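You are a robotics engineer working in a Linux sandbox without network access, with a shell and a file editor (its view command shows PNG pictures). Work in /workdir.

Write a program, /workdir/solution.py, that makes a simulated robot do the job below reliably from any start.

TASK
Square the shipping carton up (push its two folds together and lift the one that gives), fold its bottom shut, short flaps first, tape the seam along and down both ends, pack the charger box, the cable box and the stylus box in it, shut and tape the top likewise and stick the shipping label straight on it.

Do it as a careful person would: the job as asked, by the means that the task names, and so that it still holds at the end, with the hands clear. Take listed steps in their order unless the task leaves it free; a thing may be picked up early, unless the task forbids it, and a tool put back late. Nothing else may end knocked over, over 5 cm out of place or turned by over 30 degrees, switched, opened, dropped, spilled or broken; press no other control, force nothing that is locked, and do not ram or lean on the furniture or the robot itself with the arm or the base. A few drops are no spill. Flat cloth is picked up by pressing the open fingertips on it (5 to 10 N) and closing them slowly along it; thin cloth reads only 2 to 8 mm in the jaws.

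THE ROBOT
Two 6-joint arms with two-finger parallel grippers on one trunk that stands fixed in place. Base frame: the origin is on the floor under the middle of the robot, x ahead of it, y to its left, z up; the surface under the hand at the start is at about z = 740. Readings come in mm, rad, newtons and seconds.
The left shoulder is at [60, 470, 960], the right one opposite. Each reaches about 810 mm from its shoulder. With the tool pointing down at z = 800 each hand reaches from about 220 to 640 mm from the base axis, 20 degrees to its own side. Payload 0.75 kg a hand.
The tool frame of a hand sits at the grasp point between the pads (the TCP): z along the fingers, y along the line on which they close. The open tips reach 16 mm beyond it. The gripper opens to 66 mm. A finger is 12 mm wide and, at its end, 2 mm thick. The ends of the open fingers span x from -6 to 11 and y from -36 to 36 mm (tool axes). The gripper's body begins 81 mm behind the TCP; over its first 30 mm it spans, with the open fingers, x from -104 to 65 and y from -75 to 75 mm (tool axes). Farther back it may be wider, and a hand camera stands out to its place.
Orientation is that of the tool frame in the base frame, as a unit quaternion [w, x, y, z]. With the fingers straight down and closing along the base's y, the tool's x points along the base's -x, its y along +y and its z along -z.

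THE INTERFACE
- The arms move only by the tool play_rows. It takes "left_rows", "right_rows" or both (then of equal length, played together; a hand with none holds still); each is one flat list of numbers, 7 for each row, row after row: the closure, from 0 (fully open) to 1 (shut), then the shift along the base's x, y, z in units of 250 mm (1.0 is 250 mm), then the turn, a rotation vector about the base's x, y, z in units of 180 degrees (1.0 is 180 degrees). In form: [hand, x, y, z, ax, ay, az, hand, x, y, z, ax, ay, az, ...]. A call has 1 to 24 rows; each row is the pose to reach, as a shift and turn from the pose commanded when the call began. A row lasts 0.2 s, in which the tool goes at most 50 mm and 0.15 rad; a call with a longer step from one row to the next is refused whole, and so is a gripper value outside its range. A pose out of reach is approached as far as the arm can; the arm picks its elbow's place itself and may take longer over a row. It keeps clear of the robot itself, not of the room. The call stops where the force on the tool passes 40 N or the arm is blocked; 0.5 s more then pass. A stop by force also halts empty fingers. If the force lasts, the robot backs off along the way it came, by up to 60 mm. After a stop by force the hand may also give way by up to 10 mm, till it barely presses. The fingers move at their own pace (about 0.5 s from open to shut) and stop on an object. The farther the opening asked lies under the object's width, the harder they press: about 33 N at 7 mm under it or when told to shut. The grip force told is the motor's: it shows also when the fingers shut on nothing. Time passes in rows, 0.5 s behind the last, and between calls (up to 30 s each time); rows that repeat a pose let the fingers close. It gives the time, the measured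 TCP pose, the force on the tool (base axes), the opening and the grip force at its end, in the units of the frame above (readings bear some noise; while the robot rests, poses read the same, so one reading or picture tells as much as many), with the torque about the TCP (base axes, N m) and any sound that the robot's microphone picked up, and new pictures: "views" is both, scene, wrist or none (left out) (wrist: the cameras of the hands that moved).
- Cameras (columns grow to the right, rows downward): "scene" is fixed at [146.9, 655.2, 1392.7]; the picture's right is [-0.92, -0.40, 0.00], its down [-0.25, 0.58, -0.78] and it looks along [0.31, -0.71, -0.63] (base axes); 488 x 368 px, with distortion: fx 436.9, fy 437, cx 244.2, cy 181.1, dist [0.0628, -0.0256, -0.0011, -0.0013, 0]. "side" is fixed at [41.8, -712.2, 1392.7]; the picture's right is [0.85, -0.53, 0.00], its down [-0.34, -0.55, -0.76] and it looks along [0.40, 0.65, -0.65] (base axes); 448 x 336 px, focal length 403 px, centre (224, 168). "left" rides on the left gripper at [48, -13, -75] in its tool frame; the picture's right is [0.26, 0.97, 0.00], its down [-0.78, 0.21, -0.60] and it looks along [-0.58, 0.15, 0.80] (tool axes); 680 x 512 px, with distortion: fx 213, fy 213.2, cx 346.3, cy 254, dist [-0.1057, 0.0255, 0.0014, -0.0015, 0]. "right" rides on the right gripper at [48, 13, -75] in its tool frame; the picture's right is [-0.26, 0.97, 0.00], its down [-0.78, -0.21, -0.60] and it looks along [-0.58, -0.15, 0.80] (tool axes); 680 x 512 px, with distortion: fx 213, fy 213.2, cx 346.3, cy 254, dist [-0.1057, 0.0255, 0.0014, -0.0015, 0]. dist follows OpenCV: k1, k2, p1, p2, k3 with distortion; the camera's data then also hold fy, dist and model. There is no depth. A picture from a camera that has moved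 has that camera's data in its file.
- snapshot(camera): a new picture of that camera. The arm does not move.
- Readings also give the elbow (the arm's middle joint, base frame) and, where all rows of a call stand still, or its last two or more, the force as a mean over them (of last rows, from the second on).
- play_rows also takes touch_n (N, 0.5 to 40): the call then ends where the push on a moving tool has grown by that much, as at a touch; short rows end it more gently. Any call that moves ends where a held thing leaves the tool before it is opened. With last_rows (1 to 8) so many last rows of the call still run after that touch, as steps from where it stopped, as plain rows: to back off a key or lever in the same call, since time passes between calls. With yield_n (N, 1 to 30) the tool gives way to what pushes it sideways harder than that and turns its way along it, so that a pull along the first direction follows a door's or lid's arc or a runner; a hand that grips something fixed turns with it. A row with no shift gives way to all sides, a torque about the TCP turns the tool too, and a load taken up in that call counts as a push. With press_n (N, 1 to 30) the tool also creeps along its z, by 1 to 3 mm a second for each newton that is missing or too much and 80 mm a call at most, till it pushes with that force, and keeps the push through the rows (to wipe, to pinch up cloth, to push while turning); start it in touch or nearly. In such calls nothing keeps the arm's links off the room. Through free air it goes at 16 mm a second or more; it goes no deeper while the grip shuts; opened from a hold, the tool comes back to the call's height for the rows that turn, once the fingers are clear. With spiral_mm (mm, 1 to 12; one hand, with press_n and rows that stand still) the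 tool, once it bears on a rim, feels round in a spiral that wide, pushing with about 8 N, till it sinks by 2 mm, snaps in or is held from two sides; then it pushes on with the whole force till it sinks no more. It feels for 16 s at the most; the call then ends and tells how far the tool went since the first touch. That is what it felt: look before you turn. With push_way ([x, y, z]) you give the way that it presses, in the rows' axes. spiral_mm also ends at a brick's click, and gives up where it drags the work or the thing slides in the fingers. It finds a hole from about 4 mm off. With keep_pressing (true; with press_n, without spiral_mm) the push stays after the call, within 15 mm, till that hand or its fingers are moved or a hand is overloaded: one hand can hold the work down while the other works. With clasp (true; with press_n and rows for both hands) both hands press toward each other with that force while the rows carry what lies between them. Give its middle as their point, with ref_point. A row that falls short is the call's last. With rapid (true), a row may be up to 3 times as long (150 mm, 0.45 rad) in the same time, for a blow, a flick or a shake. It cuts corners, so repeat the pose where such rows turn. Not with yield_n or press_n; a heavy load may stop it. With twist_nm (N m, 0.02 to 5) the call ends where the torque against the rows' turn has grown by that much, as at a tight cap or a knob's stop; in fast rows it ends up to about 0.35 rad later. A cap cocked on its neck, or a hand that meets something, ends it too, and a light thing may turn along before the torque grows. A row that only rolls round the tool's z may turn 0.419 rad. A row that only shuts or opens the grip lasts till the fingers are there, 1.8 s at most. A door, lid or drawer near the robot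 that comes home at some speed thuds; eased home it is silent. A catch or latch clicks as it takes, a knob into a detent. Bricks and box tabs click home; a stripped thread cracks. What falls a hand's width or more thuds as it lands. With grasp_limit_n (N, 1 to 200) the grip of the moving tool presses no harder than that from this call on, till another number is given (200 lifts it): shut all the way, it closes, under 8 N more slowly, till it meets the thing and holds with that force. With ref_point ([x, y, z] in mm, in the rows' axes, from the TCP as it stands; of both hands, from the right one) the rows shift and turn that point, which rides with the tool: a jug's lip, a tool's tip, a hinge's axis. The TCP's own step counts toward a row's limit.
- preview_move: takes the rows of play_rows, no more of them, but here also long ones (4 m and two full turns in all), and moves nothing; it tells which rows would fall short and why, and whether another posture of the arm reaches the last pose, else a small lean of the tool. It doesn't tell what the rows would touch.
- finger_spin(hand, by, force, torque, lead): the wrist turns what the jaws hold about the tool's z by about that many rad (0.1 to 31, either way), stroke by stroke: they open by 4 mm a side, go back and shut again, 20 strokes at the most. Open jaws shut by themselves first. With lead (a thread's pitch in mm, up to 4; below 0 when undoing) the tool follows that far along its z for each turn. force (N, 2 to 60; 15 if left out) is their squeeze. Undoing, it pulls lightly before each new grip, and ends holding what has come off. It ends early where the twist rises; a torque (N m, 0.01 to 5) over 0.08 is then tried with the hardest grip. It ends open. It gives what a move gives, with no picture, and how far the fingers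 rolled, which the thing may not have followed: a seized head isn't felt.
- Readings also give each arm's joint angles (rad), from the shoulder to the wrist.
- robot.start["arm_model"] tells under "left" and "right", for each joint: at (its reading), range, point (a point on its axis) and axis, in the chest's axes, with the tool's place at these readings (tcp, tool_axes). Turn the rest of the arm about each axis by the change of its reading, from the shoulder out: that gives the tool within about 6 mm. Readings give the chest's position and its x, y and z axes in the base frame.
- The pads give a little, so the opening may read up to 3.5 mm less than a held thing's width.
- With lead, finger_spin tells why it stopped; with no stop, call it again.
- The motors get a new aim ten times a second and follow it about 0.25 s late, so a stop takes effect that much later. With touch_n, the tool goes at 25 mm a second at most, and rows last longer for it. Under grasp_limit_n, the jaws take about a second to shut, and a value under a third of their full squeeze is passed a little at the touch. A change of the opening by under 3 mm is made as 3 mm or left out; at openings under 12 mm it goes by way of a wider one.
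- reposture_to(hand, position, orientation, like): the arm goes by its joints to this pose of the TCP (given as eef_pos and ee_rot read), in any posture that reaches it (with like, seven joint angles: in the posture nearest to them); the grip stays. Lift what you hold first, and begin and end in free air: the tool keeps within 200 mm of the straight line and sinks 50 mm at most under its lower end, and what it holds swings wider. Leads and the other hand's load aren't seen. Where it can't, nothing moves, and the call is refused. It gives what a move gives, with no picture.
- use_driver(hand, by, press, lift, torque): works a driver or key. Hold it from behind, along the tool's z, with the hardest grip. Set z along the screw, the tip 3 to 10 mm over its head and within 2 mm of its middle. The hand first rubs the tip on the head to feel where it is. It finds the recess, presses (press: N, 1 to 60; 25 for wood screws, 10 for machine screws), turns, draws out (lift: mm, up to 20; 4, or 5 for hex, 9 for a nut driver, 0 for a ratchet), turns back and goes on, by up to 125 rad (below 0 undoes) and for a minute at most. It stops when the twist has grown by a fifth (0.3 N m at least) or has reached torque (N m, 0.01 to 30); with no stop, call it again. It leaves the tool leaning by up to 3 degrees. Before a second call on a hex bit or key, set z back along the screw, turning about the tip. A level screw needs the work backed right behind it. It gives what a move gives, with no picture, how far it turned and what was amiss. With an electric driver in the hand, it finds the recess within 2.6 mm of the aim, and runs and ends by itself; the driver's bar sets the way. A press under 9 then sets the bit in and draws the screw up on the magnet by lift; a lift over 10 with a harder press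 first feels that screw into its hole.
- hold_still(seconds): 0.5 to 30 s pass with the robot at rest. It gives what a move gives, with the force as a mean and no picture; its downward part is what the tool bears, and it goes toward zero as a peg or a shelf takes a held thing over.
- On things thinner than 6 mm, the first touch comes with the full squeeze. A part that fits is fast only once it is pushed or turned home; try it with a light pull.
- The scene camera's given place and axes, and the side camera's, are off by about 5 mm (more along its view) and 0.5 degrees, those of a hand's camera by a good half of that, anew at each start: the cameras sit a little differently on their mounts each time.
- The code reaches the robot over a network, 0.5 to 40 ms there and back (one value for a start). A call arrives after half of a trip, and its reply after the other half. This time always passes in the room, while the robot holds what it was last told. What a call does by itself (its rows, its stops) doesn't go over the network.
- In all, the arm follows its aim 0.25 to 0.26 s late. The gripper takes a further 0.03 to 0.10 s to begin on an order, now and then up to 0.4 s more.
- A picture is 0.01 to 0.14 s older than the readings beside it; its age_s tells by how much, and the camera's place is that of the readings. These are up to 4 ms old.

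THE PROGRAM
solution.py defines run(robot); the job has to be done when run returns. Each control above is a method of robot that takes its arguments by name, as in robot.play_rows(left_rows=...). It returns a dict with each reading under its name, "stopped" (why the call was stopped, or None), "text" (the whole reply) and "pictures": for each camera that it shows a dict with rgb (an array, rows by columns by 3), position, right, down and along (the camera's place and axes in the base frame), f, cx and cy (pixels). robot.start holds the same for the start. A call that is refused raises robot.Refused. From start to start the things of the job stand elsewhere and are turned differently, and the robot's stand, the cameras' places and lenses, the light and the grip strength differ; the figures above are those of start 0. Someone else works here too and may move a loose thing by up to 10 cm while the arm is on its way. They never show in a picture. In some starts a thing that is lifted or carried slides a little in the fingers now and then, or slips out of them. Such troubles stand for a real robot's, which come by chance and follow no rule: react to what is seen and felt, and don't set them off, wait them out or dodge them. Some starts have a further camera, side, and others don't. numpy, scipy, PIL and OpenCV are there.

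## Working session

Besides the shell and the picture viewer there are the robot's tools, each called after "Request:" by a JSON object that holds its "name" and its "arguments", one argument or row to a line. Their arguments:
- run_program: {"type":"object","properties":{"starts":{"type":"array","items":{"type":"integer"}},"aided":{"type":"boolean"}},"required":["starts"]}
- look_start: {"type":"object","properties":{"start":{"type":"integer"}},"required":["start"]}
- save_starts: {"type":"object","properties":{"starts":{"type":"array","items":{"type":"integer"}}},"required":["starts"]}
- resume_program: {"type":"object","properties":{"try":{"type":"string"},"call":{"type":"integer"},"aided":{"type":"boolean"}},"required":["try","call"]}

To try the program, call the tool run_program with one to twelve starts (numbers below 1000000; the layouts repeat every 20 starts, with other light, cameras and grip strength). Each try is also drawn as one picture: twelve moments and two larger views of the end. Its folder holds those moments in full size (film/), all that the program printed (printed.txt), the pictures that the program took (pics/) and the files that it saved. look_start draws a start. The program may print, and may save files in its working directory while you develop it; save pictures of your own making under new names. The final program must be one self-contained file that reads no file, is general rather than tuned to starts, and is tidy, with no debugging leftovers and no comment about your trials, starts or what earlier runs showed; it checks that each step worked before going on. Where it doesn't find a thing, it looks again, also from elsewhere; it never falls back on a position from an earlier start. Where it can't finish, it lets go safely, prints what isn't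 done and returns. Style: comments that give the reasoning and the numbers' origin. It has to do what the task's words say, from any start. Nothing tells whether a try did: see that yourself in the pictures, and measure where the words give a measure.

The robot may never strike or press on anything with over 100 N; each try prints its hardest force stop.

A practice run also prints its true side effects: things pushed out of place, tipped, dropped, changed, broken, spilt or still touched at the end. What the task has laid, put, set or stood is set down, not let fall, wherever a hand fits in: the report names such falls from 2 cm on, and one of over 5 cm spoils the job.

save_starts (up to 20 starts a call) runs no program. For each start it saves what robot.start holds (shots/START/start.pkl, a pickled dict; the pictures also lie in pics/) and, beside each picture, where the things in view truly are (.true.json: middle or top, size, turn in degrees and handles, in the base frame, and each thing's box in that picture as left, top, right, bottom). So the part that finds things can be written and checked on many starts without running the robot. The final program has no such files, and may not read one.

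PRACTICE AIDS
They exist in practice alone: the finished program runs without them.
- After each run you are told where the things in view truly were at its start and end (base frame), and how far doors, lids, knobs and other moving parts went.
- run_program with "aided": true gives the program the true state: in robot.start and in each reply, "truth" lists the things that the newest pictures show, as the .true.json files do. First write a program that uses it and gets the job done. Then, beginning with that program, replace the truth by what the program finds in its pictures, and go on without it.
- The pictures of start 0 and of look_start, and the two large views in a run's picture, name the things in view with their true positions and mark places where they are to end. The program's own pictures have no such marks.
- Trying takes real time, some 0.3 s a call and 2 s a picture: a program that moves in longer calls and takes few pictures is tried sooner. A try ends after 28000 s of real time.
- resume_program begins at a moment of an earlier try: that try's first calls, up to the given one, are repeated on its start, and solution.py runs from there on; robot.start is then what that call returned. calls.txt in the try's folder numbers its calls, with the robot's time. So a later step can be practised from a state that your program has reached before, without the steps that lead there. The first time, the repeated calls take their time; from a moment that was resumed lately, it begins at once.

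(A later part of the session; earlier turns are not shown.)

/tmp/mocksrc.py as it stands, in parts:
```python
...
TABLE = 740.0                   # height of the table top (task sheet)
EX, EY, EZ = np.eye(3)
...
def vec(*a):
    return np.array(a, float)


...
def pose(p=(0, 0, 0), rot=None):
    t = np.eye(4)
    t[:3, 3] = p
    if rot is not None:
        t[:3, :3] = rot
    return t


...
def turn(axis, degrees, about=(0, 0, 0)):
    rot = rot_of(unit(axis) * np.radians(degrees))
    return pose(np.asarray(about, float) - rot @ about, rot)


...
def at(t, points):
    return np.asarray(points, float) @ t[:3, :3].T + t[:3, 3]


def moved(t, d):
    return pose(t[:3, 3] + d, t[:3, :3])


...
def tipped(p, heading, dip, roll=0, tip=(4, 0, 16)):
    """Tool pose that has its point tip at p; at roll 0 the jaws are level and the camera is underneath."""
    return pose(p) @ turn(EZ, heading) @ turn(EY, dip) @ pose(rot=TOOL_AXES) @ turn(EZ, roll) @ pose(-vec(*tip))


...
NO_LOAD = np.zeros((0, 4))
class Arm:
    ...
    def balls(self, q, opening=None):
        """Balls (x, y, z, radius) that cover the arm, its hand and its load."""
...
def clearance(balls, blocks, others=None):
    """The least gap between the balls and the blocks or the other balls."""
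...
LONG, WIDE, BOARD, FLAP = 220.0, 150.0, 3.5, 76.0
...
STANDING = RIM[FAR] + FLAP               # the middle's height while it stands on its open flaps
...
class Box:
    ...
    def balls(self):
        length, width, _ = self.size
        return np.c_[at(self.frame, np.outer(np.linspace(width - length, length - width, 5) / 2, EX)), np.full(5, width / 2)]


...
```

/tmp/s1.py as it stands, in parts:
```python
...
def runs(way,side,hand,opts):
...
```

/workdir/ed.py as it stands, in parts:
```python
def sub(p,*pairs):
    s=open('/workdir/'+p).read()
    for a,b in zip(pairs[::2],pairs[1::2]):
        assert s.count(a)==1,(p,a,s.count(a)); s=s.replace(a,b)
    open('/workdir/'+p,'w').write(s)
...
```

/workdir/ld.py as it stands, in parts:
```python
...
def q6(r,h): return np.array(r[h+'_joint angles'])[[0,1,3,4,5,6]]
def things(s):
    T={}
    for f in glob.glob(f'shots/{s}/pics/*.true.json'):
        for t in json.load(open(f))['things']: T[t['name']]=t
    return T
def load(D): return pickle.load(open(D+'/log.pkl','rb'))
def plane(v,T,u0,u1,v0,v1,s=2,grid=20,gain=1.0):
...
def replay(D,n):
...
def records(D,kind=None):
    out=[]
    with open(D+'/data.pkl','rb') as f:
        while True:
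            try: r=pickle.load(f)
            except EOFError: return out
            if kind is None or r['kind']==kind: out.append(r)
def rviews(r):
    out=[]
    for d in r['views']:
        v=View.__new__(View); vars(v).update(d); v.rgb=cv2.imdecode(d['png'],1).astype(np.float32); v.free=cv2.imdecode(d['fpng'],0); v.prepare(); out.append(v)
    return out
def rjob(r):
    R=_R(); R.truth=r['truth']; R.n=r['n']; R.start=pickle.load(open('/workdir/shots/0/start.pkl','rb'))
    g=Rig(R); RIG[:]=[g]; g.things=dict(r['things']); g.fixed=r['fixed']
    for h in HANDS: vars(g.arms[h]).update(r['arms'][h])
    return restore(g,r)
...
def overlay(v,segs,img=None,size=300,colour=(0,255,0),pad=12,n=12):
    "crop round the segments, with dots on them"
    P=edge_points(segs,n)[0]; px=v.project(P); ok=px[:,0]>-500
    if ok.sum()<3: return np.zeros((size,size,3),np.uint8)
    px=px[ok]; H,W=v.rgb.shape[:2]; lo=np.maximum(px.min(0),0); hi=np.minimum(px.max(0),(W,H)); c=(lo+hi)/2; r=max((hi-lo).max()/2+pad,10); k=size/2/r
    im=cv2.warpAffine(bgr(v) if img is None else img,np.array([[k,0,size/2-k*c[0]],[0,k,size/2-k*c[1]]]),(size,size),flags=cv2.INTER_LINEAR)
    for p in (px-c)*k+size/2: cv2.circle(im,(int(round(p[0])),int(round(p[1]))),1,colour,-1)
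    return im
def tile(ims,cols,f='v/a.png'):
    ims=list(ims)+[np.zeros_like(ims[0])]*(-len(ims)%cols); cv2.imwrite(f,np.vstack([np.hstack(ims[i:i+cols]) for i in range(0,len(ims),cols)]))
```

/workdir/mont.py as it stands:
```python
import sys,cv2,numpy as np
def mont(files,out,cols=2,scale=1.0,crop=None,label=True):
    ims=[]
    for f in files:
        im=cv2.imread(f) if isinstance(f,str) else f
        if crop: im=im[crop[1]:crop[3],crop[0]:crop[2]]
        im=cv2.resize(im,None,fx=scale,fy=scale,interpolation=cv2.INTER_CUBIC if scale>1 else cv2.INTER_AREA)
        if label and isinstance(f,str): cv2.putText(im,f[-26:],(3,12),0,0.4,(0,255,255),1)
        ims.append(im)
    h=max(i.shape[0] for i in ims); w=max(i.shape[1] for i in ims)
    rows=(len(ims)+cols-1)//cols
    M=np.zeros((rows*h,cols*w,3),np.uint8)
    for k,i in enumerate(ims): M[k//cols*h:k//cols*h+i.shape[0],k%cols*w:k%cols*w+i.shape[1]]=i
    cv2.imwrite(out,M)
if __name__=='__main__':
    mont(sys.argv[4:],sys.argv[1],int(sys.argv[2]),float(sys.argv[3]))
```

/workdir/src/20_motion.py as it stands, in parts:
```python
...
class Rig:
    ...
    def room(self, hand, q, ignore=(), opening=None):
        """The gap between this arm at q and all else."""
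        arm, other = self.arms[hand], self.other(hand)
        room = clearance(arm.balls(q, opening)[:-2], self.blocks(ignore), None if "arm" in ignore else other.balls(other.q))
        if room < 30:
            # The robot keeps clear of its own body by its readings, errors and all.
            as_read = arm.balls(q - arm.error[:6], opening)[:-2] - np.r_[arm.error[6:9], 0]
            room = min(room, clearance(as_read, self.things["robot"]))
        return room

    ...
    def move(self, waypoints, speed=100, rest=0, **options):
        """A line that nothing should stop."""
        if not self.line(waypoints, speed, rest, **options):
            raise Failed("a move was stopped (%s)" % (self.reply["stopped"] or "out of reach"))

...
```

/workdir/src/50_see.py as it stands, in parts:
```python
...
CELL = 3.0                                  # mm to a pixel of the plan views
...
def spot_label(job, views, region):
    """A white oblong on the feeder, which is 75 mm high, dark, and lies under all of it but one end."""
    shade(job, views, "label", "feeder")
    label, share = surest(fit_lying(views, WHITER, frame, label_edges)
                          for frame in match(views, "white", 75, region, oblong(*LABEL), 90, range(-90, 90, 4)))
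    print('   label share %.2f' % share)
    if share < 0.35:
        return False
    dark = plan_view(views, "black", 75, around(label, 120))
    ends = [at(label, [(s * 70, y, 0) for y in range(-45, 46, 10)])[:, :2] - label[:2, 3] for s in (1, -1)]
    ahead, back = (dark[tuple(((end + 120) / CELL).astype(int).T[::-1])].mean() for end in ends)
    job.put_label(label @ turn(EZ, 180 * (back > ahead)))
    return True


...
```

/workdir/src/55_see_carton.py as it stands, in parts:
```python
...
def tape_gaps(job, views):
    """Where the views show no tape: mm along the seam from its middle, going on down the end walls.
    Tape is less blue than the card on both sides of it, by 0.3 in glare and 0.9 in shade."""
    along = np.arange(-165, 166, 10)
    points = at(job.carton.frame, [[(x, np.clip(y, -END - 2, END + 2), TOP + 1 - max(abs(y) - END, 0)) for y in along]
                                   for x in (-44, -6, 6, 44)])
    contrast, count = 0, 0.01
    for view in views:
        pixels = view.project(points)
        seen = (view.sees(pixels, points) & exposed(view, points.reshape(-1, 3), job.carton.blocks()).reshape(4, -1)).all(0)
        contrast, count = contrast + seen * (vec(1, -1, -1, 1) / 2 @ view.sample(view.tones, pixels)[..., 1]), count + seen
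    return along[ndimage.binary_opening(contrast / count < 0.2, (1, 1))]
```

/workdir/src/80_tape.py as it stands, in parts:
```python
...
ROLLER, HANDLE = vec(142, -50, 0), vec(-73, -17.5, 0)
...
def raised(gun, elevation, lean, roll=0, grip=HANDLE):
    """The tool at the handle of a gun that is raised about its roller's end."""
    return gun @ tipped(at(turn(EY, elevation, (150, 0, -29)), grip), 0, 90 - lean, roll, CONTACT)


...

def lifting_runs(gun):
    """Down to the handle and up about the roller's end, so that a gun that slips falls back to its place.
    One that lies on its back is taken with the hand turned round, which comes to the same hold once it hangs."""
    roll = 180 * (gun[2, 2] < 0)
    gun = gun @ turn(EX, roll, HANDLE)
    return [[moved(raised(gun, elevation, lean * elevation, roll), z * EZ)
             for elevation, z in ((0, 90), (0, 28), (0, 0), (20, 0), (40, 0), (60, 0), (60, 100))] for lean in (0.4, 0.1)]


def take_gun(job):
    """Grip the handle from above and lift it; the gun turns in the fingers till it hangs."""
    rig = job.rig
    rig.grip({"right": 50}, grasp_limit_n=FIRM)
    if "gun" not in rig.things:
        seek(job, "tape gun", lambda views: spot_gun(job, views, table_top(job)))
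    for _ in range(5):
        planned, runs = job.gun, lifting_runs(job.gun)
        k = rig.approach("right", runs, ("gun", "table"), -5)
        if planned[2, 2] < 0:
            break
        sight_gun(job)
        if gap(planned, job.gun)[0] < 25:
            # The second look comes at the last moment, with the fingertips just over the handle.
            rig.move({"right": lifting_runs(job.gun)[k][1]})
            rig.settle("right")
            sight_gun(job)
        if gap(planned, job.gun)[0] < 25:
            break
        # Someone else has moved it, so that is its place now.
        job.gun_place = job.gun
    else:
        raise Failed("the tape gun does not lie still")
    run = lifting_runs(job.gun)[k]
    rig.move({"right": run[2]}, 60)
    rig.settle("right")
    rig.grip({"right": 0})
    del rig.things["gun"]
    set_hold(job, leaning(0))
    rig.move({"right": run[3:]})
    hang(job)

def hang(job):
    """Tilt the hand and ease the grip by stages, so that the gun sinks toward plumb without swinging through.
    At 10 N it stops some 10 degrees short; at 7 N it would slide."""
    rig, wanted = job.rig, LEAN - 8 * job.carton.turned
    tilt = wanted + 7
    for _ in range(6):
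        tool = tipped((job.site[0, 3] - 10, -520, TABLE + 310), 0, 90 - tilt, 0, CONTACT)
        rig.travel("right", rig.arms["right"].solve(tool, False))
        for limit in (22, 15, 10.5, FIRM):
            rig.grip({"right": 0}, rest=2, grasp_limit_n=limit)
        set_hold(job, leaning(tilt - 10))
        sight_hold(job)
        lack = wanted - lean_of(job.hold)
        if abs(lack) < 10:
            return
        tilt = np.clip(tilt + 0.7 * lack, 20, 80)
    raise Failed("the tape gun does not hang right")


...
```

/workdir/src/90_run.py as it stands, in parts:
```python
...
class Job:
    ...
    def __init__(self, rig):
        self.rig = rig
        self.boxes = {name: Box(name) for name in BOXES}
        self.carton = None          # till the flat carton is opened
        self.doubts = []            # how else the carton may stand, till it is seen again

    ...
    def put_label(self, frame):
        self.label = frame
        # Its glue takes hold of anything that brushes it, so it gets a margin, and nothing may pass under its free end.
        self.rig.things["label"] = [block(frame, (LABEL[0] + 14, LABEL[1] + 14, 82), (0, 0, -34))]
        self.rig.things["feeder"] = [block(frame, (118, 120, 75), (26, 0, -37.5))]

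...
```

```bash
cd /workdir && cat src/70_form.py
```

```text
# --------------------------------------------------------- squaring the carton

def lying(flat, angle=90):
    """The carton where the flat one lay, its right wall raised by this angle: its front wall stays on the table."""
    a = np.radians(angle)
    return Carton(flat @ shift(0, WIDE / 2 * (1 - np.cos(a)), BOARD + WIDE / 2 * np.sin(a)) @ turn(EY, -90), angle - 90)


def pin_runs(flat):
    """The left hand's shut tips come down beside the left fold, slide into its notch, and later draw back from it."""
    return [[flat @ tipped(p, heading, dip, roll) for p in ((0, 195, 80), (0, 191, 0.5), (0, 185, 0.5), (0, 205, 5))]
            for heading in (-90, -75, -60, -110) for dip in (42, 46) for roll in (90, -90)]


def scoop(flat, side, angle, inward=0.0, up=0.0):
    """The right hand's lower fingertip in the right fold's notch, the right wall raised by this angle."""
    a, radius = np.radians(angle), np.interp(angle, (70, 90), (150, 146))
    tip = (0, -36 - radius * np.cos(a) + inward, 3.7 + radius * np.sin(a) + up)
    return flat @ tipped(tip, 90, np.interp(angle, (0, 90, 135), (62, 39.5, 66.5)), 90 * side, (4, -33 * side, 16))


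def scoop_runs(flat, start=2):
    return [[scoop(flat, side, start, -14, 70)] + [scoop(flat, side, angle) for angle in np.linspace(start, 134, 6)]
            for side in (1, -1)]


def flap_hold(carton, dip, aside, s, side=FAR):
    """The right hand's pinch on a long flap."""
    return (carton.flap(side) @ shift(0, 0, 58) @ turn(EZ, 90 * side) @ turn(EY, dip) @ turn(EX, aside)
            @ aim((0, 0, 0), -EZ, s * EX) @ pose(-vec(*CONTACT)))


def lift_runs(frame, site, skew=0.0, height=STANDING):
    """The right hand pinches the lying carton's upper flap and stands the carton up, its middle at this height."""
    steps = np.linspace(0, 1, 10)
    way = [blend(frame, moved(site, height * EZ), s) for s in steps]
    for step, a in zip(way, steps * np.pi / 2):
        step[2, 3] = TABLE + height * np.sin(a) + (WIDE / 2 + 1) * np.cos(a)
    # The flap has play in the fingers, so the hand leads by 16 degrees to get the carton over its dead centre.
    runs = [[flap_hold(Carton(f, skew), lead, aside, side) for f, lead in zip(way + way[-1:], [16] * 10 + [0])]
            for aside in (-10, 0, 10, 30) for side in (1, -1)]
    return [[run[0] @ shift(0, 0, -45)] + run + [moved(run[-1], 35 * EZ)] for run in runs]


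def zones(flat, site):
    """The parts of the table that the squaring and the later work need."""
    return [block(flat, (290, 400, 100)), block(flat, (190, 640, 100)), block(site, (270, 480, 100))]


def drag(job, goal):
    """Slide the flat carton to this place with the right hand's fingertips pressed on its middle."""
    rig, flat, right = job.rig, job.flat, job.rig.arms["right"]
    holds = [flat @ aim((0, -10, 12.5), turn(EX, lean)[:3, :3] @ -EZ, s * EX) @ shift(0, 0, -16) for lean in (0, 20) for s in (1, -1)]
    way = goal[:3, 3] - flat[:3, 3]
    rig.grip({"right": 66})
    hold = holds[rig.approach("right", [[moved(h, 60 * EZ), h, moved(h, way)] for h in holds], ("carton", "table"))]
    # A reading of 16 N is some 10 N of true push.
    for depth in range(-4, 13, 2):
        rig.move({"right": moved(hold, -depth * EZ)}, 60)
        if right.force[2] > 16:
            break
    rig.move({"right": moved(right.goal, way)}, 60)
    rig.move({"right": moved(right.goal, (right.goal - right.tool)[:3, 3] * (1, 1, 0))})
    rig.move({"right": moved(right.tool, 70 * EZ)})
    job.lay_flat(moved(flat, way))


def swivel(job, goal):
    """Turn the flat carton to the goal's heading by a push on an edge, near a corner; False if there is no room for it.
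    It turns about a point some 75 mm beyond its middle."""
    rig, flat = job.rig, job.flat
    angle = yaw_of(inv(flat) @ goal)
    mirror, pushes = vec(np.sign(angle), 1, 1), []
    for point, way, centre in (((-131, -150, 4), EX, 75 * EY), ((129, 150, 4), -EX, -75 * EY),
                               ((100, -186, 4), EY, -110 * EX), ((-100, 186, 4), -EY, 110 * EX)):
        point, way = point * mirror, way * mirror
        turned = [flat @ turn(EZ, a, centre * mirror) for a in np.linspace(0, angle, 4)]
        tips = [at(flat, point - 10 * way)] + [at(frame, point) for frame in turned] + [at(turned[-1], point - 6 * way)]
        if lying_room(job, turned[-1]) > min(lying_room(job, flat) - 3, 0):
            pushes += [(gap(turned[-1], goal)[0], turned[-1], [tipped(tip, heading, dip, roll) for tip in
                                                               [tips[0] + 50 * EZ] + tips + [tips[-1] + 50 * EZ]])
                       for heading, dip in ((0, 88), (30, 70), (70, 70)) for roll in (0, 180)]
    rig.grip({"right": 0})
    for _, end, run in sorted(pushes, key=lambda push: push[0]):
        if rig.rate("right", run, ("carton", "table"))[2] > 5:
            rig.approach("right", [run], ("carton", "table"))
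            rig.move({"right": run[1:]}, 60)
            job.lay_flat(end)
            return True
    return False


def open_up(job, start, press):
    """Push the folds together and lift the right one, from the angle at which the right wall stands. The creases
    spring back by about 45 degrees, so the wall is taken on to 134 degrees, which is as far as it goes."""
    rig, flat, (left, right) = job.rig, job.flat, job.rig.arms.values()

    def pin(inward, up=-6):
        return flat @ shift(0, -inward, up) @ inv(flat) @ touching

    def tip():
        return at(inv(flat) @ right.tool, (4, -33 * side, 16))

    def apart():
        return np.linalg.norm((at(inv(flat) @ left.tool, (4, 0, 16)) - tip())[1:])

    def squeeze(angle, inward, up=0, until=0):
        """Lead the right hand inward till the folds are that near or it reads 22 N, some 17 of them true.
        The push bends its wrist, which lowers the tip by a fifth of the overlap."""
        for inward in range(inward, 46, 5):
            rig.move({"right": scoop(flat, side, angle, inward, up + inward / 5)}, 40, blocked=True)
            if apart() < until or -right.force @ flat[:3, 1] > 22:
                break
        return inward

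    def gives(up):
        """The fold's edge is 7 mm high, and only a push near its hinge starts the walls apart. The tip comes to it from
        below, since a touch from above tips the carton. Gives the overlap that has taken the wall to 23 degrees, or None."""
        rig.move({"right": [scoop(flat, side, 2, -16, z) for z in (12, -4, up)]}, 50)
        rig.settle("right"); print('   ready', tip()); st()
        rig.move({"left": pin(1), "right": scoop(flat, side, 2, -2, up)}, 40)
        rig.move({"left": pin(4), "right": scoop(flat, side, 2, 6, up)}, 40, blocked=True)
        inward = squeeze(2, 12, up)
        before = apart(); print('   pushed', tip(), 'up %.1f apart %.1f inward %d' % (up, before, inward)); st()
        if before > 360:
            rig.move({"right": [scoop(flat, side, angle, inward - less, 2) for angle, less in ((5, 0), (10, 1), (16, 4), (23, 7))]}, 40)
            # At 23 degrees the folds are 7 mm nearer; a carton that only rose as a plank keeps its length.
            inward = squeeze(23, inward - 7, until=before - 4.5); print('   lifted', tip(), 'apart %.1f inward %d' % (apart(), inward)); st('23')
            if 4 < before - apart() < 10:
                return inward
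        rig.move({"left": [pin(1), pin(-6)], "right": [scoop(flat, side, 8, 4), scoop(flat, side, 6, -16)]}, 40)
        return None

    job.carton, job.doubts = lying(flat, start), [lying(flat, angle) for angle in (2, 15, 30, 45, 60, 80)]
    rig.grip({"left": 0, "right": 66}, grasp_limit_n=FIRM)
    runs = pin_runs(flat)
    _, beside, touching, away = runs[rig.approach("left", runs, ("carton", "flaps", "table"), -3)]
    rig.move({"left": [beside, pin(-6)]})
    side = (1, -1)[rig.approach("right", scoop_runs(flat, start), ("carton", "flaps", "table", "arm"), -3)]
    if start > 12:
        rig.move({"left": pin(3), "right": scoop(flat, side, start, -10)})
        rig.settle("right")
        overlap = 12
        rig.move({"right": scoop(flat, side, start, overlap)}, 40)
    elif not (overlap := next(filter(None, map(gives, (0, 2, -2, 4, -4, 1, 6))), None)):
        raise Failed("the fold does not give")
    rig.move({"left": [pin(3)] * 7, "right": [scoop(flat, side, *step) for step in
                                              np.linspace((max(start + 5, 30), overlap), (82, 8), 7)]}, 50); st('82')
    # The left hand gets in the wall's way now. The right one bears down enough for the table's friction to take over.
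    rig.move({"left": [pin(-2), away, away],
              "right": [scoop(flat, side, angle, 6, -press) for angle in (92, 100, 102)]}, 40); st('free')
    job.set_carton(lying(flat, 102))
    park(rig, "left")
    rig.move({"right": [scoop(flat, side, angle, 5, up) for angle, up in ((110, -press), (120, 0), (128, 0), (134, 0))]},
             50, rest=20); st("134")
    rig.move({"right": [scoop(flat, side, angle, 5) for angle in range(130, 79, -10)] + [scoop(flat, side, 75, -50, 30)]}, 70)
    job.set_carton(lying(flat, 82))


def stand_up(job):
    rig = job.rig
    for _ in range(3):
        if job.carton.stands:
            return
        height = TOP if job.carton.turned else STANDING
        park(rig, "left")
        runs = lift_runs(job.carton.frame, job.site, job.carton.skew, height)
        rig.grip({"right": 24})
        run = runs[rig.approach("right", runs, ("carton", "flaps"))]
        rig.move({"right": run[1]})
        rig.settle("right")
        rig.grip({"right": 0})
        job.expect(job.carton.moved_to(moved(job.site, height * EZ)))
        rig.move({"right": run[2:-1]})
        rig.grip({"right": 24})
        rig.move({"right": run[-1]})
        sight_carton(job)
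    raise Failed("the carton does not stand")


def true_up(job):
    """The right hand draws the carton to the site by its far flap, and the left one pushes the near wall till the
    corners are right: friction in the creases keeps the walls wherever they are put, some 12 degrees about square."""
    rig, carton = job.rig, job.carton
    far = Carton(moved(job.site, (carton.frame[2, 3] - TABLE) * EZ)).wall(FAR)

    def placed(skew):
        return carton.moved_to(far @ inv(Carton(np.eye(4), skew).wall(FAR)), skew)

    # A carton whose far flap is out of reach is first fetched by its near one.
    for side in (FAR, NEAR):
        runs = [[hold @ shift(0, 0, -50), hold, flap_hold(placed(carton.skew), 0, aside, s, side)]
                for aside in (10, 30, 45) for s in (1, -1) for hold in [flap_hold(carton, 0, aside, s, side)]]
        if rig.best("right", runs, ("carton", "flaps"))[2] > 0:
            break
    rig.grip({"left": 0, "right": 40})
    _, hold, there = runs[rig.approach("right", runs, ("carton", "flaps"))]
    rig.move({"right": hold})
    rig.grip({"right": 0})
    rig.move({"right": there}, 60)
    rig.settle("right")
    job.set_carton(placed(carton.skew))
    if carton.skew < -2 and side == FAR:
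        runs = [[tipped(at(placed(skew).wall(LEFT), (BOARD / 2 + 2, 52, 20)), yaw_of(job.site) - 80, dip, roll, (2, 0, 14))
                 for skew in (carton.skew - 14, 1)] for dip in (25, 35, 45) for roll in (0, 90, -90, 180)]
        clear, square_ = runs[rig.approach("left", runs, ("carton", "flaps"))]
        rig.move({"left": [square_, square_, clear]}, 50)
    rig.grip({"right": 16})
    rig.move({"right": there @ shift(0, 0, -50)})
    job.set_carton(placed(0))


# ------------------------------------------------------------------ the flaps

def push_short_flaps(job):
    """The open tube shears away between slippery fingertips. So each hand pushes with the end of a pad, which grips,
    while its other finger passes over the flap; and both push at once, since a crease is stronger than the table's friction."""
    rig, carton, runs = job.rig, job.carton, {}
    rig.grip({"left": 32, "right": 32})
    job.set_carton(carton, (LEFT, RIGHT))
    for hand, side, dips in (("left", LEFT, (40, 45)), ("right", RIGHT, (60, 70))):
        first = min(carton.flaps[UPPER_FLAPS, side], 0) - 13
        tips = [at(carton.flap(side, angle=a), (BOARD / 2, 0, 58)) for a in np.linspace(first, 98, 14)]
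        options = [[tipped(tip, yaw_of(carton.wall(side)) + 180, dip, 90 * s, (2, -16 * s, 16)) for tip in [tips[0] + 45 * EZ] + tips]
                   for dip in dips for s in (1, -1)]
        runs[hand] = options[rig.approach(hand, options, ("carton", "flaps", "worked flaps"), -8)]
    rig.move({hand: run[1:] for hand, run in runs.items()}, 60)
    rig.insist(*HANDS); cs(carton,'pushed',job.carton.turned)
    rig.robot.hold_still(seconds=2)
    rig.move({hand: run[:5:-1] + [moved(run[5], 70 * EZ)] for hand, run in runs.items()})
    carton.flaps[UPPER_FLAPS, [LEFT, RIGHT]] = 52
    job.set_carton(carton)


def pushers(carton, side, angle):
    """Runs in which the fingertips follow a long flap to this angle, on the face that they push. They come down clear of
    its edge, and for a push inward they may brace the carton first."""
    now, inward = carton.flaps[UPPER_FLAPS, side], angle > 0
    headings, dips = {NEAR: ((-55, -45), (35, 45)) if inward else ((-95, -88), (45, 52)),
                      FAR: ((100, 115, 135), (45, 55, 65)) if inward else ((0,), (70, 80, 88))}[side]
    rolls = (0, 90, -90, 180) if side == NEAR or inward else (0, 180)
    # They push toward the left end, where the left hand reaches and its body clears the short flap.
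    face = vec(BOARD / 2 + 2, 45, 55) if inward else vec(-BOARD / 2 - 2, 68, 60)
    face[1] *= 1 if side == FAR else -1
    tips = [at(carton.flap(side, angle=a), face) for a in np.linspace(min(now, 0) - 15 if inward else now + 14, angle, 14)]
    clear = tips[0] + carton.wall(side)[:3, 0] * inward * max(10, 10 - 0.8 * now)
    # The higher the brace, the less the carton tips. The near flap is still up then, and bears it close to its crease.
    lean, height = (min(now, 0), 16) if side == NEAR and now < 8 else (0, -11)
    brace = at(carton.flap(side, angle=lean), (BOARD / 2 + 5, face[1], height)) if inward else clear
    return [[tipped(tip, yaw_of(carton.frame) + carton.skew + heading, dip, roll, (2, 0, 14))
             for tip in [clear + 45 * EZ, clear, brace] + tips] for heading, dip, roll in itertools.product(headings, dips, rolls)]


def ready_pushers(job, angle):
    rig, runs = job.rig, {}
    rig.grip({"left": 0, "right": 46 * (angle < 0)})
    job.set_carton(job.carton, (NEAR, FAR))
    for hand, side in zip(HANDS, (NEAR, FAR)):
        options = pushers(job.carton, side, angle)
        runs[hand] = options[rig.approach(hand, options, ("carton", "worked flaps") + ("flaps", "arm") * (angle > 0), -8)]
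    return runs


def open_long_flaps(job, angle):
    """Bend both long flaps outward at once. Card keeps 58 % of what a fold has beyond 11 degrees."""
    rig, runs = job.rig, ready_pushers(job, angle)
    rig.move({hand: run[1:] for hand, run in runs.items()}, 70); cs(job.carton,'pushed',job.carton.turned)
    rig.robot.hold_still(seconds=2)
    rig.move({hand: run[::-1] for hand, run in runs.items()})
    job.carton.flaps[UPPER_FLAPS, [NEAR, FAR]] = 0.58 * (angle + 11)
    job.set_carton(job.carton)


def shut_long_flaps(job):
    """Fold the long flaps flat one by one, while the other hand braces the carton. False if one jams on a short flap."""
    rig, carton, runs = job.rig, job.carton, ready_pushers(job, 90)
    for hand, other, side in (("right", "left", FAR), ("left", "right", NEAR)):
        rig.move({hand: runs[hand][1:4:2], other: runs[other][1:3]}, 70)
        rig.move({hand: runs[hand][4:11]}, 70); cs(carton,'half',job.carton.turned)
        # Half way the soft wrists lag by some 25 mm. Unless that is made up, the tip slides to the flap's root.
        ways = {hand: runs[hand][10:], other: runs[other][2:3] * 7}
        leads = {h: np.clip((way[0] - rig.arms[h].tool)[:3, 3], -20, 20) for h, way in ways.items()}
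        rig.move({h: moved(way[0], leads[h]) for h, way in ways.items()}, 40)
        lags = [(way[0] - rig.arms[h].tool)[:3, 3] @ carton.frame[:3, 0] for h, way in ways.items()]
        jams = abs(lags[0] - lags[1]) > 18; print('   lags', np.array(lags), leads); cs(carton,'led',job.carton.turned)
        if not jams:
            rig.move({h: [moved(p, s * leads[h]) for p, s in zip(way, np.linspace(1, 0, 7))] for h, way in ways.items()}, 60)
            rig.insist(hand); cs(carton,'pushed',job.carton.turned)
            rig.robot.hold_still(seconds=4)
            carton.flaps[UPPER_FLAPS, side] = 50
        back = runs[hand][9 if jams else -1:2:-1]
        rig.move({hand: back, other: runs[other][2:3] * len(back)})
        if jams:
            break
    rig.move({hand: run[1::-1] for hand, run in runs.items()})
    job.set_carton(carton)
    return not jams


def crease(job, side, opening):
    """Pinch a short flap against its wall from above. Card keeps some 60 % of a fold, and a short flap that
    stands up jams the long ones, so it has to go to about 150 degrees once."""
    rig, carton = job.rig, job.carton
    park(rig, "left")
    start = carton.flaps[UPPER_FLAPS, side] - 15
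    # The inner fingertip follows the flap's arc, so that it need not slide; the outer one clears the wall.
    tips = [at(inv(carton.wall(side)) @ carton.flap(side, angle=a), (BOARD / 2, 0, 50))
            for a in np.linspace(min(start, 60), 140, 8)]
    runs = [[carton.wall(side) @ pose(p) @ turn(EY, -lean) @ aim((0, 0, 0), -EZ, s * EX) @ shift(-2, s * 32, -15)
             for p in [tips[0] + 50 * EZ] + tips] for lean in (0, 10) for s in (1, -1)]
    rig.grip({"right": 62})
    run = runs[rig.approach("right", runs, ("carton", "flaps"))]
    rig.move({"right": run[1:]}, 80); cs(carton,'down',job.carton.turned)
    rig.grip({"right": opening}); cs(carton,'pinched',job.carton.turned)
    rig.robot.hold_still(seconds=12)
    rig.grip({"right": 62})
    rig.move({"right": run[:3:-1] + [moved(run[4], 70 * EZ)]}, 80)
    carton.flaps[UPPER_FLAPS, side] = 90
    job.set_carton(carton)


def astray(job):
    """Is the carton skew, or too far from the site for the hands?"""
    off = inv(job.site) @ job.carton.frame
    return job.carton.skew < -3.5 or np.hypot(*off[:2, 3]) > 20 or abs(yaw_of(off)) > 6


def fold_shut(job):
    """Short flaps first, then the long ones, which stay half shut. Over the boxes the short ones have less room to swing."""
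    opening, in_way = dict.fromkeys((LEFT, RIGHT), 25 if job.carton.turned else 21), set()
    for _ in range(16):
        flaps = job.carton.flaps[UPPER_FLAPS]
        side = min((LEFT, RIGHT), key=lambda k: flaps[k] - 30 * (k in in_way))
        if min(flaps[NEAR], flaps[FAR]) > 40 and flaps[side] > 70:
            return
        if astray(job):
            true_up(job)
        elif flaps[side] >= 85 and not in_way:
            if not shut_long_flaps(job):
                in_way = {LEFT, RIGHT}
        elif max(flaps[NEAR], flaps[FAR]) > 5:
            open_long_flaps(job, -35)
        elif flaps[side] < 35:
            push_short_flaps(job)
        else:
            crease(job, side, opening[side])
            opening[side] = max(opening[side] - 6, 13)
            in_way.discard(side)
        sight_carton(job)
    raise Failed("the flaps are not folded in")


def splay(job):
    """Bend the long flaps outward, since the hand's body is as wide as the carton."""
    for angle in (-54, -58, -62, -66, -70, -70):
        if job.carton.flaps[UPPER_FLAPS, [NEAR, FAR]].max() < -17:
            return
        if astray(job):
            true_up(job)
        else:
            open_long_flaps(job, angle)
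        sight_carton(job)
    raise Failed("the long flaps do not stay open")


# ------------------------------------------------------------ turning it over

def pin_down(job, point, headings=(-25, -45, -65)):
    """The left hand's shut tips press on this point of the carton's frame, so that the table's friction holds it.
    The wrist is the softer the flatter the hand lies; these overlaps make about 15 N."""
    rig, point = job.rig, at(job.carton.frame, point)
    runs = [[tipped(point + z * EZ, heading, dip, roll) for z in (50, -overlap)]
            for heading in headings for dip, overlap in ((35, 30), (45, 24), (55, 17)) for roll in (0, 90)]
    rig.grip({"left": 0})
    rig.move({"left": runs[rig.approach("left", runs, ("carton", "flaps"), -5)][1]}, 60)


def lift_off(job):
    job.rig.move({"left": moved(job.rig.arms["left"].goal, 90 * EZ)})


def let_go(job):
    lift_off(job)
    park(job.rig, "left")


def tipping_runs(carton, end):
    """The right hand pinches the near lower flap by its right end and lays the carton on its far wall."""
    way = [blend(carton.frame, end, s) for s in np.linspace(0, 1, 10)]
    for step, a in zip(way, np.linspace(0, np.pi / 2, 10)):
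        step[2, 3] = TABLE + STANDING * np.cos(a) + (WIDE / 2 + BOARD) * np.sin(a)
    runs = [[step @ tipped((-(WIDE + BOARD) / 2, 17 - LONG / 2, 32 - STANDING), 90, dip, 0, CONTACT) for step in way]
            for dip in (30, 35, 40)]
    return [[run[0] @ shift(0, 0, -45)] + run + [run[-1] @ shift(0, 0, -45)] for run in runs]


def lay_down(job):
    """Only the fingers' pads hold card; their tips slide on it. So the carton is turned by a flap, in two quarter
    turns. The inner finger has to push the short flap aside, and the left hand holds the carton while it goes in and out."""
    rig = job.rig
    pin_down(job, (-58, 75, TOP))
    # The press may have shifted it; but the hand hides much, so the earlier sighting may have to do.
    with contextlib.suppress(Failed):
        sight_carton(job, ["right"])
    # Turned a little to the right, the lying carton offers its flap where the wrist clears the shoulder.
    end = moved(job.site, vec(55, 0, WIDE / 2 + BOARD)) @ turn(EZ, -15) @ turn(EY, 90)
    runs = tipping_runs(job.carton, end)
    rig.grip({"right": 24})
    run = runs[rig.approach("right", runs, ("carton", "flaps"))]
    rig.move({"right": run[1]}, 40)
    rig.insist("right"); cs(job.carton,'in')
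    rig.grip({"right": 0}); cs(job.carton,'pinched')
    let_go(job)
    carton = Carton(end @ turn(EY, 180), -job.carton.skew)
    carton.flaps[LOWER_FLAPS] = 90
    job.expect(carton)
    rig.move({"right": run[2:-1]}, 70); st('tip')
    pin_down(job, (WIDE / 2 + BOARD, 85, 0)); st('pinned')
    rig.grip({"right": 14}); st('open')
    rig.move({"right": run[-1]}, 60); st('out')
    let_go(job)


def turn_over(job):
    for _ in range(3):
        if job.carton.turned:
            return stand_up(job)
        lay_down(job)
        sight_carton(job)
    raise Failed("the carton does not tip over")
```

```bash
cd /workdir && cat > /tmp/b1.py <<'E'
import sys; sys.path.insert(0,'/workdir')
from ld import *
g=replay('runs/091_start28',5)
for D in sorted(glob.glob('runs/0[5-9]*')):
    if not os.path.exists(D+'/log.pkl'): continue
    if os.system("grep -q \"robot's body\" %s/out.txt 2>/dev/null"%D): continue
    for d in load(D):
        if "robot's body" in d.get('text',''):
            l=[l for l in d['text'].split('\n') if "robot's body" in l][0]
            h='left' if 'left' in l[:60] else 'right'; a=g.arms[h]; a.error=np.zeros(15); a.load=NO_LOAD
            B=a.balls(q6(d,h),d[h+'_opening'])[:-2]; c=[clearance(b[None],g.things['robot']) for b in B]; k=int(np.argmin(c))
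            print(D[5:],d['n'],h,'%.1f'%c[k],k,B[k].round(),l[:170])
E
python3 /tmp/b1.py; sed -n 237,250p runs/091_start28/out.txt | cut -c1-250
```

```text
075_start13 249 left 23.7 10 [ 158. -107.  885.   26.] left hand out of reach, approached as far as the arm can: row 7 (row 7: the arm would meet the robot's body; short by 9.0 mm and 0.0 rad)
088_start5 228 left 0.7 16 [192.  81. 857.  27.] left hand out of reach, approached as far as the arm can: row 3 (row 3: the arm would meet the robot's body; short by 7.0 mm and 0.0 rad)
088_start5 231 left 1.4 16 [192.  80. 858.  27.] left hand out of reach, approached as far as the arm can: row 1 (row 1: the arm would meet the robot's body; short by 40.0 mm and 0.017 rad)
088_start5 245 left 1.0 16 [192.  81. 857.  27.] left hand out of reach, approached as far as the arm can: row 3 (row 3: the arm would meet the robot's body; short by 6.0 mm and 0.0 rad)
088_start5 248 left 1.3 16 [193.  80. 857.  27.] left hand out of reach, approached as far as the arm can: row 1 (row 1: the arm would meet the robot's body; short by 39.0 mm and 0.017 rad)
088_start5 262 left 0.4 16 [191.  81. 857.  27.] left hand out of reach, approached as far as the arm can: row 3 (row 3: the arm would meet the robot's body; short by 6.0 mm and 0.0 rad)
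088_start5 265 left 0.2 16 [191.  80. 857.  27.] left hand out of reach, approached as far as the arm can: row 1 (row 1: the arm would meet the robot's body; short by 40.0 mm and 0.017 rad)
088_start5 279 left 0.3 16 [191.  81. 857.  27.] left hand out of reach, approached as far as the arm can: row 3 (row 3: the arm would meet the robot's body; short by 6.0 mm and 0.0 rad)
088_start5 282 left 0.7 16 [191.  80. 858.  27.] left hand out of reach, approached as far as the arm can: row 1 (row 1: the arm would meet the robot's body; short by 39.0 mm and 0.017 rad)
091_start28 528 left 0.9 4 [197. 171. 841.  22.] left hand out of reach, approached as far as the arm can: row 3 (row 3: the arm would meet the robot's body; short by 9.0 mm and 0.0 rad)
091_start28 549 left 0.4 3 [195. 186. 840.  20.] left hand out of reach, approached as far as the arm can: row 4 (row 4: the arm would meet the robot's body; short by 13.0 mm and 0.0 rad)
091_start28 574 left 1.3 3 [196. 182. 830.  20.] left hand out of reach, approached as far as the arm can: row 1 (row 1: the arm would meet the robot's body; short by 3.0 mm and 0.0 rad)
091_start28 599 left -0.2 3 [195. 183. 827.  20.] left hand out of reach, approached as far as the arm can: row 2 (row 2: the arm would meet the robot's body; short by 11.0 mm and 0.0 rad)
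   carry left cable box (-20, -1) 0 merits 3 14 [260.   0.]
   cable box share 0.86
#524 sight_box err 4 3 -0.1 (96, 45, 24)
   cable box share 0.81
#527 sight_box err 5 4 0.0 (96, 45, 24)
  #528 left hand out of reach, approached as far as the arm can: row 3 (row 3: the arm would meet the robot's body; short by 9.0 mm and 0.0 rad)
Trouble with packing: a move was stopped (out of reach).
#528 TROUBLE Failed('a move was stopped (out of reach)') work_at:2448 pack:1510 <genexpr>:1511 put_aside:1476 <genexpr>:1476 carry:1434 move:466
#528  l[237 201 776] e[0 0 0] F[ 1 -3  5] w60 r[ 316 -382 1116] e[1 1 2] F[ 3  0 -2] w39 C [ 305 -224  792] y107 t90 wall 87,87 b:90,90,90?,90? t:7,0,-25,-21
   carton share 0.81
#540 sight_carton [ 380. -202.  792.] y17 err [  2  -3   0   0   0 179] skew 2 (2) [-21   1 -22   8] ([-25   8 -21   0])
   carton share 0.82
#544 sight_carton [ 380. -202.  792.] y17 err [  2  -3   0   0   0 179] skew 2 (2) [-21   1 -22   9] ([-25   8 -21   0])
   carry left cable box (-20, -1) 0 merits 5 14 [260.   0.]
```

```bash
cd /workdir && python3 - <<'E'
from ed import *
sub('src/20_motion.py','''            # The robot keeps clear of its own body by its readings, errors and all.
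''','''            # The robot keeps clear of its own body by its commands, errors and all; these lead by up to 8 mm.
''','room = min(room, clearance(as_read, self.things["robot"]))','room = min(room, clearance(as_read, self.things["robot"]) - 8)')
sub('src/70_form.py','''        step[2, 3] = TABLE + height * np.sin(a) + (WIDE / 2 + 1) * np.cos(a)
''','''        step[2, 3] = TABLE + height * np.sin(a) + (WIDE / 2 + 1) * np.cos(a) + 7 * np.sin(2 * a) * (height < STANDING)
''')
sub('src/50_see.py','''    ahead, back = (dark[tuple(((end + 120) / CELL).astype(int).T[::-1])].mean() for end in ends)
    job.put_label(label @ turn(EZ, 180 * (back > ahead)))
''','''    ahead, back = (dark[tuple(((end + 120) / CELL).astype(int).T[::-1])].mean() for end in ends)
    reversed_ = back > ahead if job.label is None else label[:3, 0] @ job.label[:3, 0] < 0
    job.put_label(label @ turn(EZ, 180 * reversed_))
''')
sub('src/90_run.py','''        self.carton = None          # till the flat carton is opened
''','''        self.label = None
        self.carton = None          # till the flat carton is opened
''')
sub('src/80_tape.py','''    return [[moved(raised(gun, elevation, lean * elevation, roll), z * EZ)
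             for elevation, z in ((0, 90), (0, 28), (0, 0), (20, 0), (40, 0), (60, 0), (60, 100))] for lean in (0.4, 0.1)]
''','''    runs = [[moved(raised(gun, elevation, lean * elevation, roll), z * EZ)
             for elevation, z in ((0, 90), (0, 28), (0, 0), (20, 0), (40, 0), (60, 0), (60, 100))] for lean in (0.4, 0.1)]
    # Where a fall has left it pointing out of reach, the handle is drawn up toward the shoulder and the roller trails.
    hold = runs[0][2]
    return runs + [runs[0][:3] + [moved(hold, 80 * EZ), pose(hanging_place(job), hold[:3, :3])]] * trailing
''','def lifting_runs(gun):','''def hanging_place(job):
    return vec(job.site[0, 3] - 10, -520, TABLE + 310)


def lifting_runs(job):''','''    roll = 180 * (gun[2, 2] < 0)
    gun = gun @ turn(EX, roll, HANDLE)
''','''    roll, trailing = 180 * (job.gun[2, 2] < 0), bool(gun_astray(job))
    gun = job.gun @ turn(EX, roll, HANDLE)
''','job.gun, lifting_runs(job.gun)','job.gun, lifting_runs(job)','rig.move({"right": lifting_runs(job.gun)[k][1]})','rig.move({"right": lifting_runs(job)[k][1]})','run = lifting_runs(job.gun)[k]','run = lifting_runs(job)[k]',
'tipped((job.site[0, 3] - 10, -520, TABLE + 310), 0,','tipped(hanging_place(job), 0,')
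E
grep -n "sight_held_label\|label way\|sight_label" -A0 runs/091_start25/out.txt runs/091_start33/out.txt | cut -c1-200; sed -n '/== 10/,$p' runs/091_start25/out.txt | head -24 | cut -c1-200
cat > /tmp/l1.py <<'E'
import sys; sys.path.insert(0,'/workdir')
from ld import *
r=records('runs/091_start25','sight_held_label')[0]; job=rjob(r); V=rviews(r); t=job.rig.arms['left'].tool; ims=[]
for v in V:
    P=at(t,list(itertools.product((-50,50),(-70,70),(-20,100)))); ims.append(overlay(v,[(at(t,(0,0,0)),at(t,(0,0,14))),(P[0],P[0]+1),(P[7],P[7]+1),(P[3],P[3]+1),(P[4],P[4]+1)],None,450,pad=20,n=3))
tile(ims,4,'/tmp/a.png')
E
python3 /tmp/l1.py
```

```text
runs/091_start25/out.txt:1167:#2384 sight_label err -1 -6 -1.4
runs/091_start25/out.txt:1168:   label way (-15, 20, -90)
--
runs/091_start25/out.txt:1170:#2390 sight_label err -6 -8 -1.3
runs/091_start25/out.txt:1171:#2401 sight_held_label 
--
runs/091_start33/out.txt:402:#967 sight_label err -0 2 -0.2
runs/091_start33/out.txt:403:   label way (0, 20, 90)
--
runs/091_start33/out.txt:405:#971 sight_label err -11 -0 179.5
--
runs/091_start33/out.txt:413:#992 sight_label err -1 1 -0.2
runs/091_start33/out.txt:414:   label way (0, 20, 90)
--
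runs/091_start33/out.txt:416:#997 sight_label err -11 0 179.6
--
runs/091_start33/out.txt:424:#1018 sight_label err -1 2 -0.2
runs/091_start33/out.txt:425:   label way (0, 20, 90)
--
runs/091_start33/out.txt:427:#1023 sight_label err -12 0 179.6
--
runs/091_start33/out.txt:435:#1044 sight_label err -1 1 -0.3
runs/091_start33/out.txt:436:   label way (0, 20, 90)
--
runs/091_start33/out.txt:438:#1048 sight_label err -11 -0 179.6
== 10 labelling
   label share 0.86
#2384 sight_label err -1 -6 -1.4
   label way (-15, 20, -90)
   label share 0.81
#2390 sight_label err -6 -8 -1.3
#2401 sight_held_label 
#2406 2 e [-1. -0. -1.] label [-12. -17.  31.] yaw -182.0 tilt 32 [ 0. 60.] [ 382. -212.]
#2407 3 e [-1. -1. -4.] label [-14. -14.  21.] yaw -182.0 tilt 22 [-1. 41.] [ 382. -212.]
#2408 4 e [-0. -0. -3.] label [-14.  -7.  15.] yaw -182.0 tilt 13 [-1. 28.] [ 382. -212.]
#2409 5 e [ 1. -1.  0.] label [-14.  -4.  11.] yaw -182.0 tilt 5 [-1. 20.] [ 382. -212.]
   approach right 3 of 4 gap 77 [0.4 0.2 2.  0.5 0.9 1.6]
#2415 pinned e [ 0. -2. -1.] label [-14.  -4.  10.] yaw -183.0 tilt 4 [-1. 19.] [ 382. -212.]
#2417 off e [-3. -0. -4.] label [-13.  -2.   3.] yaw -182.0 tilt 3 [-1.  4.] [ 382. -212.]
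#2420 pressed e [-2.  0. -4.] label [-13.  -2.   1.] yaw -183.0 tilt 0 [-1.  0.] [ 381. -212.]
   carton share 0.43
   carton share 0.43
Trouble with labelling: the carton is not found.
#2432 TROUBLE Failed('the carton is not found') work_at:2448 stick_label:2275 g:2599 sight_carton:1331
#2432  l[ 394   69 1096] e[-1 -1 -4] F[ 10 -11   3] w8 r[ 316 -485 1097] e[ 1  2 -3] F[-8  6 -6] w44 C [ 457 -199  792] y-82 t90 wall 87,87 b:89?,89?,90?,90? t:90,91,90,90
   carton share 0.42
   carton share 0.39
Trouble with labelling: the carton is not found.
#2450 TROUBLE Failed('the carton is not found') work_at:2447 g:2599 sight_carton:1331
```

View /tmp/a.png

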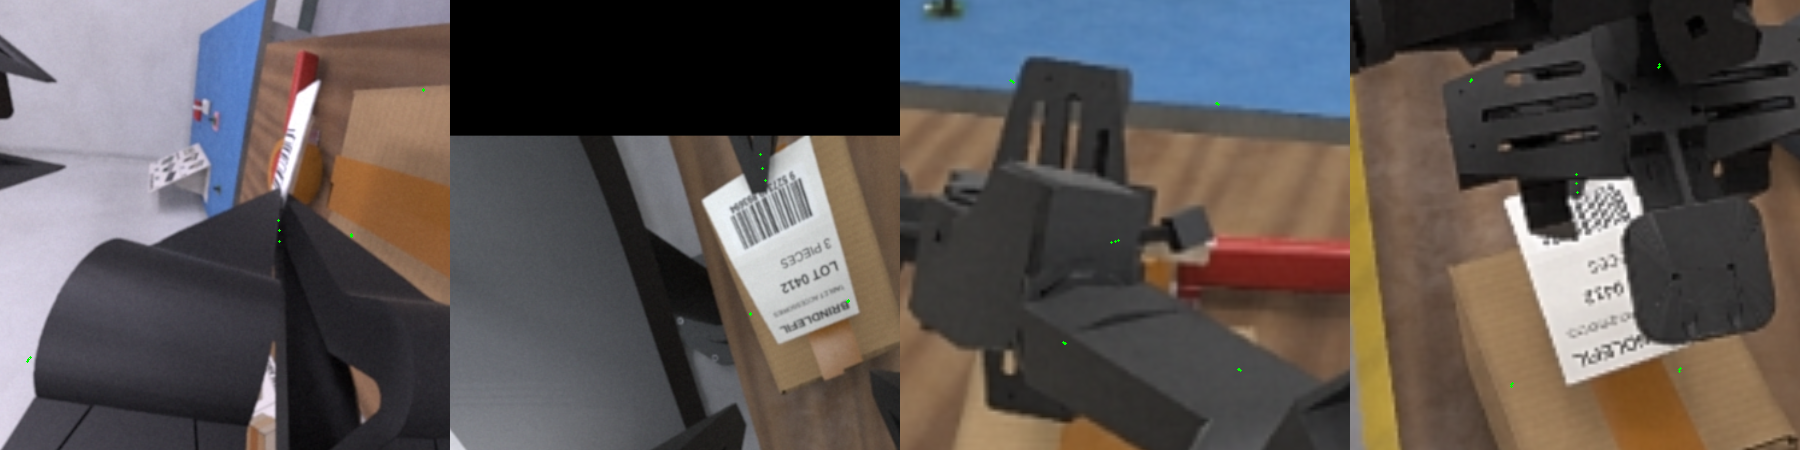

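```bash
cd /workdir && cat src/56_see_held.py; grep -n "PINCH\|LABEL" src/*.py | grep -v "^src/85" | cut -c1-140
```

```text
# ------------------------------------------------- seeing what a hand holds
# What the right hand's camera shows of the gun: the handle, and the end and sides of the plate under the roll.

GRIP = [(-48, -28, -12), (-100, -28, -12), (-152, -28, -12), (-152, -7, -12), (-100, -7, -12), (-48, -7, -12)]
PLATE = [(-9, -34, -29), (-39, -31, -29), (-39, 23, -29), (-9, 23.4, -29)]


def swung(gun, d):
    """The gun shifted in its own axes and turned by degrees about the grip."""
    return gun @ pose(HANDLE + d[:3], rot_of(np.radians(d[3:]))) @ pose(-HANDLE)


def fit_hold(view, gun):
    """The held gun's pose: it can swing about the fingertips, slide between them, and has some play.
    Its red handle gives that roughly, the sharp edges of its plate exactly."""
    def fit(image, edges, starts, reaches):
        points, tangents = edge_points(edges, 10)

        def outline(d, _):
            return at(swung(gun, d), points), tangents @ swung(gun, d)[:3, :3].T, np.ones(len(points), bool)

        return surest(fit_edges([view], [image], outline, d, (12, 3, 8, 3, 20, 8), reaches, image.ndim == 2, 0.5 * (image.ndim == 2))
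                      for d in starts)

    handle, plate = list(zip(GRIP, GRIP[1:])), [((-39, -29, -25), (-39, 21, -25)), *zip(PLATE, PLATE[1:])]
    d, _ = fit(view.tones @ np.float32(REDDER), handle + [((-39, -9, -25), (-39, -26, -25))],
               [vec(0, 0, 0, 0, lean, 0) for lean in (0, -20, 20)], (15, 12, 8, 5, 3))
    d, share = fit(view.rgb / 100, handle + 2 * plate, [d + vec(x, 0, 0, 0, 0, 0) for x in (0, -3, 3)], (6, 6, 4, 3, 2, 1, 0.7, 0.7))
    return swung(gun, d), share
src/50_see.py:141:    return loop([(u * LABEL[0] / 2, v * LABEL[1] / 2, 0) for u, v in ((1, 1), (-1, 1), (-1, -1), (1, -1))])
src/50_see.py:148:                          for frame in match(views, "white", 75, region, oblong(*LABEL), 90, range(-90, 90, 4)))
src/58_sight.py:137:    gaze(job.rig, "right", at(job.carton.frame, (LABEL_PLACE, -20, TOP + 70)), (90,), (60, 70), 170, (0, 180))
src/90_run.py:43:        self.rig.things["label"] = [block(frame, (LABEL[0] + 14, LABEL[1] + 14, 82), (0, 0, -34))]
```

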